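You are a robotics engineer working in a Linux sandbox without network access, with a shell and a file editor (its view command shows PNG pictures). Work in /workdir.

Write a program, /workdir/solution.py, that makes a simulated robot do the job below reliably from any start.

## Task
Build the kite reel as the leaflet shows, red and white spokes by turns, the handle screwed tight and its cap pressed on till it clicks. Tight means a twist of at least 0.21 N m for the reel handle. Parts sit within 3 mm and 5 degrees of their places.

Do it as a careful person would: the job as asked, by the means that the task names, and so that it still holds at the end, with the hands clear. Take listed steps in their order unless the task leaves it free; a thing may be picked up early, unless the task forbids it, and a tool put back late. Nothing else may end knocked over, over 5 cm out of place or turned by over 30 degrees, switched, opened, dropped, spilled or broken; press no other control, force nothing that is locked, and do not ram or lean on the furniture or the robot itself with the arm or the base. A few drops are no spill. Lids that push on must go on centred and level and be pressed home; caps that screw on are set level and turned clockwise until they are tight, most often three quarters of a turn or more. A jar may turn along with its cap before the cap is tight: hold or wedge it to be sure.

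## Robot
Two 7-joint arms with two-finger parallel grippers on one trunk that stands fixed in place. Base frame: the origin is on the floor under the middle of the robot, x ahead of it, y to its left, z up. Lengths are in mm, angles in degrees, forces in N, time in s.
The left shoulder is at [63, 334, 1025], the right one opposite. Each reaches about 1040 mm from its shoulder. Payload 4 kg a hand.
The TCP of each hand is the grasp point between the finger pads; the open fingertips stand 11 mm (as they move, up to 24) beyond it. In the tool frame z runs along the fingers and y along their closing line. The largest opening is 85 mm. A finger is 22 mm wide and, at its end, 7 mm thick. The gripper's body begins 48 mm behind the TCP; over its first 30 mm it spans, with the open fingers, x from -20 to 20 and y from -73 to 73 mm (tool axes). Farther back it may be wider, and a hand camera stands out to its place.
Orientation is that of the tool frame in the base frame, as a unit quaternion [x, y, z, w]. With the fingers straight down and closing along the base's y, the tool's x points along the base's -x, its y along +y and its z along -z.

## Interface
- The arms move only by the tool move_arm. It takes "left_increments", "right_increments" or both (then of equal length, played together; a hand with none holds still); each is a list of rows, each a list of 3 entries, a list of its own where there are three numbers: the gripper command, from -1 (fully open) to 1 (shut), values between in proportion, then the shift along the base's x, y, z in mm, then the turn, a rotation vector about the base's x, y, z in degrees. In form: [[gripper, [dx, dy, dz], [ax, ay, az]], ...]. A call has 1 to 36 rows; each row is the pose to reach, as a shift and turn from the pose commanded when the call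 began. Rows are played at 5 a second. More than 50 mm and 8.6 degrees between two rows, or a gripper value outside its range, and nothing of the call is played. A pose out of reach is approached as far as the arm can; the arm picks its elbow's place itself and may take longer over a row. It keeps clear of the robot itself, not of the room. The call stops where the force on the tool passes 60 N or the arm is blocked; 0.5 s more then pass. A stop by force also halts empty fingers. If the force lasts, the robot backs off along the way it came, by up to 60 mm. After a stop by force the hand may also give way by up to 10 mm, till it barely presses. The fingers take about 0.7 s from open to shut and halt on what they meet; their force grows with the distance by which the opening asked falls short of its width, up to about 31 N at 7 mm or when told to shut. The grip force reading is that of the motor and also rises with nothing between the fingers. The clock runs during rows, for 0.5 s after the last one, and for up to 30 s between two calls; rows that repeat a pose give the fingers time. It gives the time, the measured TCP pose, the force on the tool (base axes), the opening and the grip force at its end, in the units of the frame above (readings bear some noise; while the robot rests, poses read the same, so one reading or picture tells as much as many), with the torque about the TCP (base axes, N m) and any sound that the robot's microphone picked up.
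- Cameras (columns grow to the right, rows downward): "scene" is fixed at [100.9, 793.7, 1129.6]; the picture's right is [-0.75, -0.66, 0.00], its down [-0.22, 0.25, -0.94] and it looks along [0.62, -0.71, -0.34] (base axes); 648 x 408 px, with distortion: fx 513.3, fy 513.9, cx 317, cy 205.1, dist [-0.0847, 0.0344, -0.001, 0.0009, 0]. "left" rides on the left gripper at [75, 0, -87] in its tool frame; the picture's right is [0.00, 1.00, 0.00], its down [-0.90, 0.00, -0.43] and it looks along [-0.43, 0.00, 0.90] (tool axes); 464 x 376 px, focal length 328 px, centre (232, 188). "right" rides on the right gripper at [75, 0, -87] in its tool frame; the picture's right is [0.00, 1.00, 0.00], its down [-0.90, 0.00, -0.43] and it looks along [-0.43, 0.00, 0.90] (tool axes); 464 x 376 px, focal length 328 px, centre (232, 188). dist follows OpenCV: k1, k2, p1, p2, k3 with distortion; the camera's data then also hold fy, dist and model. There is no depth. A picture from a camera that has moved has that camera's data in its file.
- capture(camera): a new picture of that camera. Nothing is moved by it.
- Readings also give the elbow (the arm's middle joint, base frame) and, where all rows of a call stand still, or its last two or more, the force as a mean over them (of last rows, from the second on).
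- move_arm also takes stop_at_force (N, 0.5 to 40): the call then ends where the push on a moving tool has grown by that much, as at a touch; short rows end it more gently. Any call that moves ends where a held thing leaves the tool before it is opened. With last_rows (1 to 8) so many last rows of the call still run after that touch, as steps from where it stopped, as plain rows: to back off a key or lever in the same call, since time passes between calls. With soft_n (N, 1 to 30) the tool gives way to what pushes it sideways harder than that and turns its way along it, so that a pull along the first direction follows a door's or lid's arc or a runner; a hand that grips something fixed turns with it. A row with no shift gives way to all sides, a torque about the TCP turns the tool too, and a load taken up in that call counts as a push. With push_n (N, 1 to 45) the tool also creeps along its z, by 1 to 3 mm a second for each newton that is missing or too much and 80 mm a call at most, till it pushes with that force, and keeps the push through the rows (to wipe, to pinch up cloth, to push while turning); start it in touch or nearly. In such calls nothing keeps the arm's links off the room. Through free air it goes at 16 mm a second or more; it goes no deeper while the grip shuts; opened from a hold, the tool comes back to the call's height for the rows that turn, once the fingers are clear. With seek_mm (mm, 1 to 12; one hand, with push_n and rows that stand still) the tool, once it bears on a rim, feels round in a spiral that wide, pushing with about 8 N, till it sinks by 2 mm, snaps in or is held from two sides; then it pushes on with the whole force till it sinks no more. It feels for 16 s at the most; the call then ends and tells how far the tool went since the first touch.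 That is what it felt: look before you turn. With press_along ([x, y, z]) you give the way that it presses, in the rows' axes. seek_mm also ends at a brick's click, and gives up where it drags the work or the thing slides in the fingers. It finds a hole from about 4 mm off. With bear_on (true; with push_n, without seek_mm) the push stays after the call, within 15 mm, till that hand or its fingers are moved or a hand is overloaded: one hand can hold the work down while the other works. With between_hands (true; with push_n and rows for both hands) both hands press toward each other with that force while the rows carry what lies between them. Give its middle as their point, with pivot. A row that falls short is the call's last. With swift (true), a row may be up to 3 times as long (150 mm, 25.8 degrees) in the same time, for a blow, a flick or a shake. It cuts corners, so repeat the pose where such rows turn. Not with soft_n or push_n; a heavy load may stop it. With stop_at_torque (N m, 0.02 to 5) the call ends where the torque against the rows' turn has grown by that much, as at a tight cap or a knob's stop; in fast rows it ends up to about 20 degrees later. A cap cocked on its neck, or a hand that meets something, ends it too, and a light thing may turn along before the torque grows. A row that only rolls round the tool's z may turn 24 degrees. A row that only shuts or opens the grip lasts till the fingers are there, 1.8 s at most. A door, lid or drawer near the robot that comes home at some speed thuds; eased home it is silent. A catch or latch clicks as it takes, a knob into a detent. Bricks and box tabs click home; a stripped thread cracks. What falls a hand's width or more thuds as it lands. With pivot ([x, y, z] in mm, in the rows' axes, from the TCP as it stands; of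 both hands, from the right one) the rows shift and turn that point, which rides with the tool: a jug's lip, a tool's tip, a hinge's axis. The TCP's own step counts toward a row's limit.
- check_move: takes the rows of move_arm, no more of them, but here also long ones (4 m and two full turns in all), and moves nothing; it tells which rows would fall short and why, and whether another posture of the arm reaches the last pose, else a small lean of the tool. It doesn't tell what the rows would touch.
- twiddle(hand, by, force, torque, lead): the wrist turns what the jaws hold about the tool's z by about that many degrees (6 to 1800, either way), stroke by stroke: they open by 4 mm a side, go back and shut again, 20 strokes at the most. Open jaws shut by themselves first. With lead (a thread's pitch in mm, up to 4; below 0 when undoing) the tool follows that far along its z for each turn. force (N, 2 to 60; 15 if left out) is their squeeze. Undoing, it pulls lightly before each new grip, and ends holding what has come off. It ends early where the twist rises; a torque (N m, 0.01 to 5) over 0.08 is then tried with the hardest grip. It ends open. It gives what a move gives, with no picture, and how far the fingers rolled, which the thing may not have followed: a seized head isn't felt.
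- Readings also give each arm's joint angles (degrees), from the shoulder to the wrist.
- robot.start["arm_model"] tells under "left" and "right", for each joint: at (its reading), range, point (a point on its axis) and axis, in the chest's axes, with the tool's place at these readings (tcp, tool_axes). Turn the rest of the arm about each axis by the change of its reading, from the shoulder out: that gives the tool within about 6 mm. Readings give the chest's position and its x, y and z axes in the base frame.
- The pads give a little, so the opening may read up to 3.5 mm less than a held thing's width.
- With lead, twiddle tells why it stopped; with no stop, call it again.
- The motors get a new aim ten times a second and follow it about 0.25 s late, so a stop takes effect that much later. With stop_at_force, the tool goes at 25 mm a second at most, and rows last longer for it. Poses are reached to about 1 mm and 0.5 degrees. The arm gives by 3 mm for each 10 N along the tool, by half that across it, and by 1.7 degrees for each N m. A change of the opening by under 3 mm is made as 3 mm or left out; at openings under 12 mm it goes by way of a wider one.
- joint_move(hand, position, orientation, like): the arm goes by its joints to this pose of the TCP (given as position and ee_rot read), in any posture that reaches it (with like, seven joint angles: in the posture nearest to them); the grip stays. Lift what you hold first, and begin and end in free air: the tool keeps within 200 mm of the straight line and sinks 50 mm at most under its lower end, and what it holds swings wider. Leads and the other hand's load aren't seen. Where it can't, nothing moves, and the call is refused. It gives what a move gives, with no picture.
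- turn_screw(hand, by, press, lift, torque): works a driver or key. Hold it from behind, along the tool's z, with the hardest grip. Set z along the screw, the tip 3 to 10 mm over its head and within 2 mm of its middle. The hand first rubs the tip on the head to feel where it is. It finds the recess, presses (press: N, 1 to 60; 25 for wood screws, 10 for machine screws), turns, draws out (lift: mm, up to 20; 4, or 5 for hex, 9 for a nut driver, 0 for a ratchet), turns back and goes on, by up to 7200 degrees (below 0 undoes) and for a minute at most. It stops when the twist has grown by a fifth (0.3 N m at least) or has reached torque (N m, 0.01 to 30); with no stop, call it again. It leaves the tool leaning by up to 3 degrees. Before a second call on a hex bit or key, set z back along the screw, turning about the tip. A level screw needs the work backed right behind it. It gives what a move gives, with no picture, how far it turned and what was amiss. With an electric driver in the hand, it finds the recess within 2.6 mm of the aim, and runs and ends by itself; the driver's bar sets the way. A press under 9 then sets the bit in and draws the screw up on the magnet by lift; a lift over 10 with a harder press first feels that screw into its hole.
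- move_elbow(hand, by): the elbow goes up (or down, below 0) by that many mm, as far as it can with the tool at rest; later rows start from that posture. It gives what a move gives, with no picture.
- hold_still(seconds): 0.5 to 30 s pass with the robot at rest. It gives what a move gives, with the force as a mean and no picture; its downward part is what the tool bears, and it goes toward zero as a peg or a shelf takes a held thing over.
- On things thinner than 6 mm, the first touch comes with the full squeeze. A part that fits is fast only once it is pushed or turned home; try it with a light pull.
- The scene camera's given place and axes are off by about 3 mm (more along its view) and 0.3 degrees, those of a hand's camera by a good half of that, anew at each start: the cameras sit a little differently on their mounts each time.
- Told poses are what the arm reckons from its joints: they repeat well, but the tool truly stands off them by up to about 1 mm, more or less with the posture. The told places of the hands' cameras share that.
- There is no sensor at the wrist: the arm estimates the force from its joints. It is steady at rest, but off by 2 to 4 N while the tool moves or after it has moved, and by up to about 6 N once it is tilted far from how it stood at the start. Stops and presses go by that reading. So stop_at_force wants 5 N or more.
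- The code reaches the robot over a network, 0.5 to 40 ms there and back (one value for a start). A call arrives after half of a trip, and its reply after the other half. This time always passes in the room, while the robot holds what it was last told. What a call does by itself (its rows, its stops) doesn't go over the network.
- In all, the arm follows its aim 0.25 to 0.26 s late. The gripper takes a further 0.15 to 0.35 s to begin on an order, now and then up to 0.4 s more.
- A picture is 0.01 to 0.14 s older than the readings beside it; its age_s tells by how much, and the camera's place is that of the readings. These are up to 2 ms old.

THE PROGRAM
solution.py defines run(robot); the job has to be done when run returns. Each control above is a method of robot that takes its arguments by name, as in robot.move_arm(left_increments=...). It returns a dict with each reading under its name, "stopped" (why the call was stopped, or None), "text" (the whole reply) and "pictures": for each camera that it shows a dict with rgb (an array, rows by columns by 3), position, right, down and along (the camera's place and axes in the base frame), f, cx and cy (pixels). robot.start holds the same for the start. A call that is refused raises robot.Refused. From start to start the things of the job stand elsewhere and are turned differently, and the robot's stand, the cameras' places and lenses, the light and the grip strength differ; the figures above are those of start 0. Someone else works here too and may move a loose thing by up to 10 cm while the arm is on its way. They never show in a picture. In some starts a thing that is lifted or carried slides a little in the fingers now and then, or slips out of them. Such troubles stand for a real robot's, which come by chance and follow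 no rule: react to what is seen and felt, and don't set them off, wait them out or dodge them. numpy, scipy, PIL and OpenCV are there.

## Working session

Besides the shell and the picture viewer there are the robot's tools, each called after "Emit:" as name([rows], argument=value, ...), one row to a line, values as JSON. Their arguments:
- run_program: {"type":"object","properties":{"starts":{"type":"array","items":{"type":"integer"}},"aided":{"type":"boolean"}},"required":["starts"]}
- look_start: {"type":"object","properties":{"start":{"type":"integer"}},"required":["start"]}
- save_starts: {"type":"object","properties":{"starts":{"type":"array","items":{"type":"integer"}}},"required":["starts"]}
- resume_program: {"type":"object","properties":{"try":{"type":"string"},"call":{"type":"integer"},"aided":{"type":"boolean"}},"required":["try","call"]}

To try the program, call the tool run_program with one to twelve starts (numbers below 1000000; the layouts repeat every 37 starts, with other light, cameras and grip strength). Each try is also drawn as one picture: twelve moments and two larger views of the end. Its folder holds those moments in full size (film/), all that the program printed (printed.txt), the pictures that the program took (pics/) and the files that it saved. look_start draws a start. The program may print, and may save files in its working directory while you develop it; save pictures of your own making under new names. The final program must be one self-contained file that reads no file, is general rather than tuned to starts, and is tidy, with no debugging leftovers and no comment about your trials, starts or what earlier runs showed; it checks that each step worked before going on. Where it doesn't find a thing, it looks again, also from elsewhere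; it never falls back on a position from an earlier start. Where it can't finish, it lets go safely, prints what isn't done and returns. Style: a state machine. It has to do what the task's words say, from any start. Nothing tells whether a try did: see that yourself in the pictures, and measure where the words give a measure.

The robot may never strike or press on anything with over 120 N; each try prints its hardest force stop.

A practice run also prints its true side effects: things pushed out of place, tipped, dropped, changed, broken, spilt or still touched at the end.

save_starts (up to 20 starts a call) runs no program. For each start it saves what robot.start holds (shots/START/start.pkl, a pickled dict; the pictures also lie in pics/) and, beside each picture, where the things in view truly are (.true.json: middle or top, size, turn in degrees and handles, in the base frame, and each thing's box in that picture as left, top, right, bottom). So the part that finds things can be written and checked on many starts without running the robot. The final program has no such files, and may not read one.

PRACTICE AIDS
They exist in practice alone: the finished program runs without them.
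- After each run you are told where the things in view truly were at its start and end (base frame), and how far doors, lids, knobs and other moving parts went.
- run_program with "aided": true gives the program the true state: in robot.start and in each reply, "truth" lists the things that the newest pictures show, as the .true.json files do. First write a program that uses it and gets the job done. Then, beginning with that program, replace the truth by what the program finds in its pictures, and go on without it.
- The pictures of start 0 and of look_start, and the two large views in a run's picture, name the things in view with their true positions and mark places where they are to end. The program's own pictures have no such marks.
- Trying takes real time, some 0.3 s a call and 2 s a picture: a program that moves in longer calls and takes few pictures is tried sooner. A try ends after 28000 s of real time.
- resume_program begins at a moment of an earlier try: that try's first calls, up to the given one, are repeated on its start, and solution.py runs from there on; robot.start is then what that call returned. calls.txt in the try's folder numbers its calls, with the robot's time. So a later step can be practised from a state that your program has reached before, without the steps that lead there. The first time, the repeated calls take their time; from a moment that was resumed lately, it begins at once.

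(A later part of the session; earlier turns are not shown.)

Emit:
run_program(starts=[222,223,224,225,226,227,228,229,230,231,232,233])

```text
start 222: the program ran to its end; ended at 741 s after 421 calls; force stops 0; side effects: none; picture: runs/039_start222/film.png
truly, at the start (base frame, mm): reel disc with axle middle [633.0, 148.0, 813.0], turned 1.0 degrees; reel hub middle [524.0, 453.0, 776.0], turned 42.0 degrees; drilled reel disc middle [623.0, -40.0, 757.0], turned -88.0 degrees; ball bearing middle [532.0, 353.0, 748.0], turned 68.0 degrees; brass collar middle [568.0, 435.0, 750.0], turned -90.0 degrees; red spoke middle [653.0, 495.0, 787.0], turned -90.0 degrees; white spoke middle [653.0, 447.0, 787.0], turned -90.0 degrees; red spoke middle [653.0, 303.0, 787.0], turned -90.0 degrees; white spoke middle [653.0, 399.0, 787.0], turned -90.0 degrees; red spoke middle [653.0, 351.0, 787.0], turned -90.0 degrees; white spoke middle [653.0, 255.0, 787.0], turned -90.0 degrees; reel handle middle [581.0, -284.0, 760.0], turned 90.0 degrees; handle cap middle [548.0, -234.0, 752.0], turned -179.0 degrees; reel parts board middle [688.0, 120.0, 745.0], turned -90.0 degrees
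truly, at the end (base frame, mm): reel disc with axle middle [637.0, 144.0, 813.0], turned -153.0 degrees; reel hub middle [637.0, 144.0, 791.0], turned -139.0 degrees; drilled reel disc middle [637.0, 144.0, 837.0], turned 147.0 degrees; ball bearing middle [637.0, 144.0, 851.0], turned -101.0 degrees; brass collar middle [637.0, 144.0, 862.0], turned 100.0 degrees; red spoke middle [640.0, 206.0, 791.0], turned 87.0 degrees; white spoke middle [585.0, 177.0, 791.0], turned 87.0 degrees; red spoke middle [582.0, 116.0, 791.0], turned 147.0 degrees; white spoke middle [693.0, 172.0, 791.0], turned 57.0 degrees; red spoke middle [689.0, 110.0, 791.0], turned 58.0 degrees; white spoke middle [634.0, 82.0, 791.0], turned 147.0 degrees; reel handle middle [637.0, 144.0, 917.0], turned 122.0 degrees; handle cap middle [637.0, 144.0, 966.0], turned -154.0 degrees
handle slipped out of left hand; cap slipped out of left hand; kite reel is built; end #421 t=741 real=1921

start 223: the program ran to its end; ended at 705 s after 424 calls; force stops 0; side effects: none; picture: runs/039_start223/film.png
truly, at the start (base frame, mm): reel disc with axle middle [638.0, 118.0, 813.0], turned -90.0 degrees; reel hub middle [529.0, 249.0, 776.0], turned -34.0 degrees; drilled reel disc middle [703.0, -100.0, 757.0], turned -94.0 degrees; ball bearing middle [615.0, 416.0, 748.0], turned 161.0 degrees; brass collar middle [551.0, 363.0, 750.0], turned -103.0 degrees; red spoke middle [656.0, 493.0, 787.0], turned -90.0 degrees; white spoke middle [655.0, 445.0, 787.0], turned -90.0 degrees; red spoke middle [654.0, 301.0, 787.0], turned -90.0 degrees; white spoke middle [655.0, 397.0, 787.0], turned -90.0 degrees; red spoke middle [655.0, 349.0, 787.0], turned -90.0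 degrees; white spoke middle [654.0, 253.0, 787.0], turned -90.0 degrees; reel handle middle [695.0, -270.0, 760.0], turned 47.0 degrees; handle cap middle [626.0, -301.0, 752.0], turned 87.0 degrees; reel parts board middle [688.0, 118.0, 745.0], turned -90.0 degrees
truly, at the end (base frame, mm): reel disc with axle middle [637.0, 121.0, 813.0], turned -93.0 degrees; reel hub middle [637.0, 121.0, 791.0], turned -36.0 degrees; drilled reel disc middle [637.0, 122.0, 837.0], turned -93.0 degrees; ball bearing middle [637.0, 121.0, 851.0], turned 143.0 degrees; brass collar middle [637.0, 121.0, 862.0], turned -102.0 degrees; red spoke middle [581.0, 94.0, 791.0], turned -153.0 degrees; white spoke middle [634.0, 60.0, 791.0], turned -152.0 degrees; red spoke middle [689.0, 88.0, 791.0], turned -63.0 degrees; white spoke middle [585.0, 155.0, 791.0], turned -153.0 degrees; red spoke middle [640.0, 183.0, 791.0], turned 177.0 degrees; white spoke middle [692.0, 150.0, 791.0], turned -108.0 degrees; reel handle middle [637.0, 121.0, 917.0], turned -36.0 degrees; handle cap middle [637.0, 121.0, 966.0], turned 116.0 degrees
kite reel is built; end #424 t=705 real=1915

start 224: the program ran to its end; ended at 928 s after 388 calls; force stops 0; side effects: reel spoke3 on the floor; picture: runs/039_start224/film.png
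truly, at the start (base frame, mm): reel disc with axle middle [638.0, 119.0, 813.0], turned -88.0 degrees; reel hub middle [524.0, 256.0, 776.0], turned 62.0 degrees; drilled reel disc middle [639.0, -86.0, 757.0], turned -71.0 degrees; ball bearing middle [547.0, 388.0, 748.0], turned 101.0 degrees; brass collar middle [560.0, 432.0, 750.0], turned -88.0 degrees; red spoke middle [643.0, 495.0, 787.0], turned -88.0 degrees; white spoke middle [645.0, 447.0, 787.0], turned -88.0 degrees; red spoke middle [648.0, 303.0, 787.0], turned -88.0 degrees; white spoke middle [646.0, 399.0, 787.0], turned -88.0 degrees; red spoke middle [647.0, 351.0, 787.0], turned -88.0 degrees; white spoke middle [650.0, 255.0, 787.0], turned -88.0 degrees; reel handle middle [669.0, -317.0, 759.0], turned -86.0 degrees; handle cap middle [560.0, -271.0, 752.0], turned -158.0 degrees
truly, at the end (base frame, mm): reel disc with axle middle [638.0, 118.0, 813.0], turned -88.0 degrees; reel hub middle [638.0, 118.0, 791.0], turned 68.0 degrees; drilled reel disc middle [639.0, -86.0, 757.0], turned -71.0 degrees; ball bearing middle [547.0, 388.0, 748.0], turned 101.0 degrees; brass collar middle [560.0, 432.0, 750.0], turned -88.0 degrees; red spoke middle [585.0, 85.0, 791.0], turned -148.0 degrees; white spoke middle [645.0, 447.0, 787.0], turned -88.0 degrees; red spoke middle [692.0, 89.0, 791.0], turned -73.0 degrees; white spoke middle [420.0, 135.0, 9.0], turned -144.0 degrees; red spoke middle [635.0, 180.0, 791.0], turned -89.0 degrees; white spoke middle [690.0, 151.0, 791.0], turned -88.0 degrees; reel handle middle [669.0, -317.0, 759.0], turned -86.0 degrees; handle cap middle [560.0, -271.0, 752.0], turned -158.0 degrees
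truly, parts that move: meter cupboard door turns from 0 (shut) to 105 (open) degrees: 0 at the start, 0 to 0 on the way, 0 at the end
white spoke slipped out of left hand; white spoke was not found x3; white spoke 2, white spoke 3, all spokes check; end #388 t=928 real=1831

start 225: the program ran to its end; ended at 766 s after 462 calls; force stops 0; side effects: none; picture: runs/039_start225/film.png
truly, at the start (base frame, mm): reel disc with axle middle [638.0, 120.0, 813.0], turned -90.0 degrees; reel hub middle [521.0, 255.0, 776.0], turned -47.0 degrees; drilled reel disc middle [743.0, -116.0, 757.0], turned 161.0 degrees; ball bearing middle [534.0, 337.0, 748.0], turned 167.0 degrees; brass collar middle [582.0, 382.0, 750.0], turned -146.0 degrees; red spoke middle [653.0, 495.0, 787.0], turned -90.0 degrees; white spoke middle [653.0, 447.0, 787.0], turned -90.0 degrees; red spoke middle [653.0, 303.0, 787.0], turned -90.0 degrees; white spoke middle [653.0, 399.0, 787.0], turned -90.0 degrees; red spoke middle [653.0, 351.0, 787.0], turned -90.0 degrees; white spoke middle [653.0, 255.0, 787.0], turned -90.0 degrees; reel handle middle [721.0, -268.0, 760.0], turned 159.0 degrees; handle cap middle [624.0, -288.0, 752.0], turned -57.0 degrees
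truly, at the end (base frame, mm): reel disc with axle middle [620.0, 110.0, 813.0], turned 112.0 degrees; reel hub middle [620.0, 110.0, 791.0], turned 150.0 degrees; drilled reel disc middle [620.0, 110.0, 837.0], turned 52.0 degrees; ball bearing middle [620.0, 110.0, 851.0], turned -6.0 degrees; brass collar middle [620.0, 110.0, 862.0], turned 40.0 degrees; red spoke middle [658.0, 159.0, 791.0], turned 52.0 degrees; white spoke middle [597.0, 167.0, 791.0], turned 53.0 degrees; red spoke middle [559.0, 118.0, 791.0], turned 143.0 degrees; white spoke middle [682.0, 101.0, 791.0], turned 52.0 degrees; red spoke middle [644.0, 52.0, 791.0], turned 22.0 degrees; white spoke middle [582.0, 61.0, 791.0], turned 113.0 degrees; reel handle middle [620.0, 110.0, 917.0], turned 54.0 degrees; handle cap middle [620.0, 110.0, 966.0], turned -33.0 degrees
handle stays 3.5 mm too high; kite reel is built; end #462 t=766 real=1923

start 226: the program ran to its end; ended at 744 s after 447 calls; force stops 0; side effects: none; picture: runs/039_start226/film.png
truly, at the start (base frame, mm): reel disc with axle middle [647.0, 115.0, 813.0], turned -89.0 degrees; reel hub middle [744.0, 340.0, 776.0], turned -130.0 degrees; drilled reel disc middle [725.0, -108.0, 757.0], turned -143.0 degrees; ball bearing middle [555.0, 344.0, 748.0], turned -46.0 degrees; brass collar middle [574.0, 430.0, 750.0], turned -89.0 degrees; red spoke middle [658.0, 491.0, 787.0], turned -89.0 degrees; white spoke middle [659.0, 443.0, 787.0], turned -89.0 degrees; red spoke middle [660.0, 299.0, 787.0], turned -89.0 degrees; white spoke middle [659.0, 395.0, 787.0], turned -89.0 degrees; red spoke middle [660.0, 347.0, 787.0], turned -89.0 degrees; white spoke middle [661.0, 251.0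, 787.0], turned -89.0 degrees; reel handle middle [617.0, -276.0, 760.0], turned 125.0 degrees; handle cap middle [575.0, -220.0, 752.0], turned -89.0 degrees
truly, at the end (base frame, mm): reel disc with axle middle [641.0, 119.0, 813.0], turned 121.0 degrees; reel hub middle [640.0, 119.0, 791.0], turned 62.0 degrees; drilled reel disc middle [641.0, 119.0, 837.0], turned 61.0 degrees; ball bearing middle [641.0, 119.0, 851.0], turned 149.0 degrees; brass collar middle [641.0, 119.0, 862.0], turned 106.0 degrees; red spoke middle [670.0, 173.0, 791.0], turned 61.0 degrees; white spoke middle [609.0, 172.0, 791.0], turned 61.0 degrees; red spoke middle [579.0, 118.0, 791.0], turned 152.0 degrees; white spoke middle [703.0, 121.0, 791.0], turned 61.0 degrees; red spoke middle [673.0, 66.0, 791.0], turned 32.0 degrees; white spoke middle [611.0, 65.0, 791.0], turned 121.0 degrees; reel handle middle [641.0, 119.0, 917.0], turned 150.0 degrees; handle cap middle [641.0, 119.0, 966.0], turned -59.0 degrees
drilled disc was not where it had been seen; brass collar slipped out of left hand; handle slipped out of right hand; kite reel is built; end #447 t=744 real=1915

start 227: the program ran to its end; ended at 673 s after 350 calls; force stops 0; side effects: reel spoke0 on the floor; picture: runs/039_start227/film.png
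truly, at the start (base frame, mm): reel disc with axle middle [645.0, 113.0, 813.0], turned -89.0 degrees; reel hub middle [726.0, 386.0, 776.0], turned 53.0 degrees; drilled reel disc middle [613.0, -88.0, 757.0], turned -173.0 degrees; ball bearing middle [530.0, 389.0, 748.0], turned 76.0 degrees; brass collar middle [606.0, 427.0, 750.0], turned 148.0 degrees; red spoke middle [654.0, 488.0, 787.0], turned -89.0 degrees; white spoke middle [654.0, 440.0, 787.0], turned -89.0 degrees; red spoke middle [657.0, 296.0, 787.0], turned -89.0 degrees; white spoke middle [655.0, 392.0, 787.0], turned -89.0 degrees; red spoke middle [656.0, 344.0, 787.0], turned -89.0 degrees; white spoke middle [657.0, 249.0, 787.0], turned -89.0 degrees; reel handle middle [750.0, -261.0, 760.0], turned -179.0 degrees; handle cap middle [620.0, -328.0, 749.0], turned -145.0 degrees
truly, at the end (base frame, mm): reel disc with axle middle [644.0, 113.0, 813.0], turned -89.0 degrees; reel hub middle [643.0, 113.0, 791.0], turned 31.0 degrees; drilled reel disc middle [613.0, -88.0, 757.0], turned -173.0 degrees; brass collar middle [606.0, 427.0, 750.0], turned 148.0 degrees; red spoke middle [445.0, -16.0, 9.0], turned -134.0 degrees; white spoke middle [654.0, 440.0, 787.0], turned -89.0 degrees; red spoke middle [698.0, 82.0, 791.0], turned -59.0 degrees; white spoke middle [655.0, 392.0, 787.0], turned -89.0 degrees; red spoke middle [643.0, 175.0, 791.0], turned 178.0 degrees; white spoke middle [657.0, 248.0, 787.0], turned -89.0 degrees; reel handle middle [749.0, -245.0, 760.0], turned 94.0 degrees; handle cap middle [620.0, -328.0, 749.0], turned -144.0 degrees
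truly, parts that move: meter cupboard door turns from 0 (shut) to 105 (open) degrees: 0 at the start, 0 to 0 on the way, 0 at the end
red spoke does not sit in its place; red spoke was not found x3; red spoke 3, white spoke 1, white spoke 2, whi; end #350 t=673 real=1318

start 228: the program ran to its end; ended at 732 s after 430 calls; force stops 0; side effects: none; picture: runs/039_start228/film.png
truly, at the start (base frame, mm): reel disc with axle middle [696.0, 121.0, 813.0], turned -91.0 degrees; reel hub middle [550.0, 214.0, 776.0], turned 20.0 degrees; drilled reel disc middle [591.0, -97.0, 757.0], turned 1.0 degrees; ball bearing middle [611.0, 385.0, 748.0], turned 81.0 degrees; brass collar middle [616.0, 433.0, 750.0], turned -171.0 degrees; red spoke middle [658.0, 495.0, 787.0], turned -91.0 degrees; white spoke middle [657.0, 447.0, 787.0], turned -91.0 degrees; red spoke middle [654.0, 303.0, 787.0], turned -91.0 degrees; white spoke middle [656.0, 399.0, 787.0], turned -91.0 degrees; red spoke middle [655.0, 351.0, 787.0], turned -91.0 degrees; white spoke middle [653.0, 255.0, 787.0], turned -91.0 degrees; reel handle middle [644.0, -264.0, 760.0], turned -17.0 degrees; handle cap middle [526.0, -305.0, 752.0], turned -158.0 degrees; reel parts board middle [685.0, 120.0, 745.0], turned -91.0 degrees
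truly, at the end (base frame, mm): reel disc with axle middle [628.0, 115.0, 813.0], turned 131.0 degrees; reel hub middle [629.0, 115.0, 791.0], turned -109.0 degrees; drilled reel disc middle [628.0, 116.0, 837.0], turned -109.0 degrees; ball bearing middle [628.0, 116.0, 851.0], turned -71.0 degrees; brass collar middle [628.0, 116.0, 862.0], turned 34.0 degrees; red spoke middle [588.0, 163.0, 791.0], turned 41.0 degrees; white spoke middle [568.0, 104.0, 791.0], turned 101.0 degrees; red spoke middle [608.0, 57.0, 791.0], turned 161.0 degrees; white spoke middle [649.0, 174.0, 791.0], turned 70.0 degrees; red spoke middle [689.0, 127.0, 791.0], turned 72.0 degrees; white spoke middle [669.0, 68.0, 791.0], turned 86.0 degrees; reel handle middle [628.0, 115.0, 917.0], turned 53.0 degrees; handle cap middle [628.0, 115.0, 966.0], turned -130.0 degrees
kite reel is built; end #430 t=732 real=1804

start 229: the program ran to its end; ended at 766 s after 445 calls; force stops 0; side effects: none; picture: runs/039_start229/film.png
truly, at the start (base frame, mm): reel disc with axle middle [638.0, 120.0, 813.0], turned -90.0 degrees; reel hub middle [597.0, 244.0, 776.0], turned -107.0 degrees; drilled reel disc middle [578.0, -105.0, 757.0], turned 72.0 degrees; ball bearing middle [592.0, 337.0, 748.0], turned -35.0 degrees; brass collar middle [575.0, 400.0, 750.0], turned 166.0 degrees; red spoke middle [653.0, 495.0, 787.0], turned -90.0 degrees; white spoke middle [653.0, 447.0, 787.0], turned -90.0 degrees; red spoke middle [653.0, 303.0, 787.0], turned -90.0 degrees; white spoke middle [653.0, 399.0, 787.0], turned -90.0 degrees; red spoke middle [653.0, 351.0, 787.0], turned -90.0 degrees; white spoke middle [653.0, 255.0, 787.0], turned -90.0 degrees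; reel handle middle [638.0, -251.0, 760.0], turned 56.0 degrees; handle cap middle [588.0, -243.0, 752.0], turned -166.0 degrees
truly, at the end (base frame, mm): reel disc with axle middle [644.0, 135.0, 813.0], turned 111.0 degrees; reel hub middle [645.0, 136.0, 791.0], turned 99.0 degrees; drilled reel disc middle [644.0, 135.0, 837.0], turned -69.0 degrees; ball bearing middle [644.0, 136.0, 851.0], turned 153.0 degrees; brass collar middle [644.0, 136.0, 862.0], turned -43.0 degrees; red spoke middle [684.0, 183.0, 791.0], turned 51.0 degrees; white spoke middle [622.0, 194.0, 791.0], turned 52.0 degrees; red spoke middle [583.0, 145.0, 791.0], turned 141.0 degrees; white spoke middle [706.0, 126.0, 791.0], turned 51.0 degrees; red spoke middle [666.0, 78.0, 791.0], turned 22.0 degrees; white spoke middle [605.0, 87.0, 791.0], turned 96.0 degrees; reel handle middle [644.0, 135.0, 917.0], turned 117.0 degrees; handle cap middle [644.0, 135.0, 966.0], turned -156.0 degrees
handle stays 2.4 mm too high; cap slipped out of left hand; kite reel is built; end #445 t=766 real=1975

start 230: the program ran to its end; ended at 722 s after 432 calls; force stops 0; side effects: none; picture: runs/039_start230/film.png
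truly, at the start (base frame, mm): reel disc with axle middle [638.0, 120.0, 813.0], turned -90.0 degrees; reel hub middle [731.0, 453.0, 776.0], turned 7.0 degrees; drilled reel disc middle [633.0, -85.0, 757.0], turned -73.0 degrees; ball bearing middle [583.0, 392.0, 748.0], turned -90.0 degrees; brass collar middle [530.0, 413.0, 750.0], turned -167.0 degrees; red spoke middle [653.0, 495.0, 787.0], turned -90.0 degrees; white spoke middle [653.0, 447.0, 787.0], turned -90.0 degrees; red spoke middle [653.0, 303.0, 787.0], turned -90.0 degrees; white spoke middle [653.0, 399.0, 787.0], turned -90.0 degrees; red spoke middle [653.0, 351.0, 787.0], turned -90.0 degrees; white spoke middle [653.0, 255.0, 787.0], turned -90.0 degrees; reel handle middle [704.0, -306.0, 760.0], turned 46.0 degrees; handle cap middle [523.0, -227.0, 752.0], turned 98.0 degrees; reel parts board middle [688.0, 120.0, 745.0], turned -90.0 degrees
truly, at the end (base frame, mm): reel disc with axle middle [637.0, 118.0, 813.0], turned 147.0 degrees; reel hub middle [637.0, 118.0, 791.0], turned -139.0 degrees; drilled reel disc middle [637.0, 118.0, 837.0], turned -152.0 degrees; ball bearing middle [637.0, 118.0, 851.0], turned 132.0 degrees; brass collar middle [637.0, 118.0, 862.0], turned 41.0 degrees; red spoke middle [640.0, 180.0, 791.0], turned 87.0 degrees; white spoke middle [586.0, 151.0, 791.0], turned 87.0 degrees; red spoke middle [582.0, 90.0, 791.0], turned 177.0 degrees; white spoke middle [692.0, 147.0, 791.0], turned 88.0 degrees; red spoke middle [689.0, 84.0, 791.0], turned 58.0 degrees; white spoke middle [634.0, 56.0, 791.0], turned 133.0 degrees; reel handle middle [637.0, 118.0, 917.0], turned 121.0 degrees; handle cap middle [637.0, 118.0, 966.0], turned 123.0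 degrees
kite reel is built; end #432 t=722 real=1760

start 231: the program ran to its end; ended at 801 s after 467 calls; force stops 0; side effects: none; picture: runs/039_start231/film.png
truly, at the start (base frame, mm): reel disc with axle middle [630.0, 116.0, 813.0], turned -90.0 degrees; reel hub middle [590.0, 591.0, 750.0], turned 91.0 degrees; drilled reel disc middle [568.0, -98.0, 757.0], turned 87.0 degrees; ball bearing middle [531.0, 351.0, 748.0], turned -41.0 degrees; brass collar middle [583.0, 422.0, 750.0], turned -25.0 degrees; red spoke middle [647.0, 491.0, 787.0], turned -90.0 degrees; white spoke middle [647.0, 443.0, 787.0], turned -90.0 degrees; red spoke middle [646.0, 299.0, 787.0], turned -90.0 degrees; white spoke middle [646.0, 395.0, 787.0], turned -90.0 degrees; red spoke middle [646.0, 347.0, 787.0], turned -90.0 degrees; white spoke middle [645.0, 251.0, 787.0], turned -90.0 degrees; reel handle middle [691.0, -263.0, 760.0], turned -155.0 degrees; handle cap middle [585.0, -313.0, 752.0], turned 81.0 degrees; reel parts board middle [680.0, 116.0, 745.0], turned -90.0 degrees
truly, at the end (base frame, mm): reel disc with axle middle [628.0, 115.0, 813.0], turned 136.0 degrees; reel hub middle [628.0, 116.0, 791.0], turned 122.0 degrees; drilled reel disc middle [628.0, 116.0, 837.0], turned -44.0 degrees; ball bearing middle [628.0, 116.0, 851.0], turned 171.0 degrees; brass collar middle [628.0, 116.0, 862.0], turned 164.0 degrees; red spoke middle [644.0, 175.0, 791.0], turned 76.0 degrees; white spoke middle [584.0, 159.0, 791.0], turned 76.0 degrees; red spoke middle [569.0, 99.0, 791.0], turned 166.0 degrees; white spoke middle [688.0, 132.0, 791.0], turned 76.0 degrees; red spoke middle [673.0, 72.0, 791.0], turned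 46.0 degrees; white spoke middle [613.0, 55.0, 791.0], turned 136.0 degrees; reel handle middle [628.0, 115.0, 917.0], turned 58.0 degrees; handle cap middle [628.0, 115.0, 966.0], turned 126.0 degrees
kite reel is built; end #467 t=801 real=1934

start 232: the program ran to its end; ended at 820 s after 378 calls; force stops 0; side effects: reel spoke3 on the floor; picture: runs/039_start232/film.png
truly, at the start (base frame, mm): reel disc with axle middle [632.0, 109.0, 813.0], turned -89.0 degrees; reel hub middle [578.0, 289.0, 776.0], turned -135.0 degrees; drilled reel disc middle [697.0, -127.0, 757.0], turned -96.0 degrees; ball bearing middle [590.0, 383.0, 748.0], turned 2.0 degrees; brass collar middle [558.0, 423.0, 750.0], turned -89.0 degrees; red spoke middle [642.0, 484.0, 787.0], turned -89.0 degrees; white spoke middle [643.0, 436.0, 787.0], turned -89.0 degrees; red spoke middle [645.0, 292.0, 787.0], turned -89.0 degrees; white spoke middle [643.0, 388.0, 787.0], turned -89.0 degrees; red spoke middle [644.0, 340.0, 787.0], turned -89.0 degrees; white spoke middle [645.0, 244.0, 787.0], turned -89.0 degrees; reel handle middle [618.0, -282.0, 760.0], turned -94.0 degrees; handle cap middle [508.0, -299.0, 749.0], turned -134.0 degrees; reel parts board middle [682.0, 110.0, 745.0], turned -89.0 degrees
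truly, at the end (base frame, mm): reel disc with axle middle [557.0, -22.0, 813.0], turned -77.0 degrees; reel hub middle [558.0, -22.0, 791.0], turned -154.0 degrees; drilled reel disc middle [706.0, -136.0, 757.0], turned -96.0 degrees; ball bearing middle [590.0, 383.0, 748.0], turned 2.0 degrees; brass collar middle [558.0, 423.0, 750.0], turned -89.0 degrees; red spoke middle [512.0, -64.0, 791.0], turned -138.0 degrees; white spoke middle [643.0, 436.0, 787.0], turned -89.0 degrees; red spoke middle [617.0, -40.0, 791.0], turned -64.0 degrees; white spoke middle [376.0, 11.0, 9.0], turned 83.0 degrees; red spoke middle [543.0, 38.0, 791.0], turned -76.0 degrees; white spoke middle [603.0, 20.0, 791.0], turned -73.0 degrees; reel handle middle [602.0, -282.0, 760.0], turned -179.0 degrees; handle cap middle [507.0, -299.0, 749.0], turned -133.0 degrees
truly, parts that move: meter cupboard door turns from 0 (shut) to 105 (open) degrees: 0 at the start, 0 to 0 on the way, 0 at the end
reel has been moved x3; left arm did not get to [523. -13. 840.] ; reel is not to be seen; white spoke does not sit in its place; white spoke was not where it had been seen x2; white spoke was not found; white spoke 2, white spoke 3, all spokes check; end #378 t=820 real=1690

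start 233: the program ran to its end; ended at 788 s after 461 calls; force stops 0; side effects: none; picture: runs/039_start233/film.png
truly, at the start (base frame, mm): reel disc with axle middle [639.0, 114.0, 813.0], turned -92.0 degrees; reel hub middle [568.0, 243.0, 776.0], turned -115.0 degrees; drilled reel disc middle [698.0, -263.0, 757.0], turned -92.0 degrees; ball bearing middle [601.0, 343.0, 748.0], turned 7.0 degrees; brass collar middle [561.0, 402.0, 750.0], turned 74.0 degrees; red spoke middle [666.0, 489.0, 787.0], turned -92.0 degrees; white spoke middle [664.0, 441.0, 787.0], turned -92.0 degrees; red spoke middle [660.0, 297.0, 787.0], turned -92.0 degrees; white spoke middle [663.0, 393.0, 787.0], turned -92.0 degrees; red spoke middle [661.0, 345.0, 787.0], turned -92.0 degrees; white spoke middle [658.0, 249.0, 787.0], turned -92.0 degrees; reel handle middle [565.0, -371.0, 751.0], turned 82.0 degrees; handle cap middle [549.0, -259.0, 752.0], turned 35.0 degrees
truly, at the end (base frame, mm): reel disc with axle middle [619.0, 30.0, 813.0], turned 112.0 degrees; reel hub middle [619.0, 30.0, 791.0], turned 83.0 degrees; drilled reel disc middle [618.0, 30.0, 837.0], turned 171.0 degrees; ball bearing middle [619.0, 30.0, 851.0], turned 178.0 degrees; brass collar middle [619.0, 30.0, 862.0], turned -130.0 degrees; red spoke middle [596.0, 88.0, 791.0], turned 22.0 degrees; white spoke middle [557.0, 39.0, 791.0], turned 97.0 degrees; red spoke middle [580.0, -19.0, 791.0], turned 141.0 degrees; white spoke middle [657.0, 79.0, 791.0], turned 52.0 degrees; red spoke middle [680.0, 21.0, 791.0], turned 36.0 degrees; white spoke middle [641.0, -28.0, 791.0], turned 67.0 degrees; reel handle middle [619.0, 30.0, 917.0], turned 101.0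 degrees; handle cap middle [619.0, 30.0, 966.0], turned 55.0 degrees
reel has been moved; kite reel is built; end #461 t=788 real=2028
```

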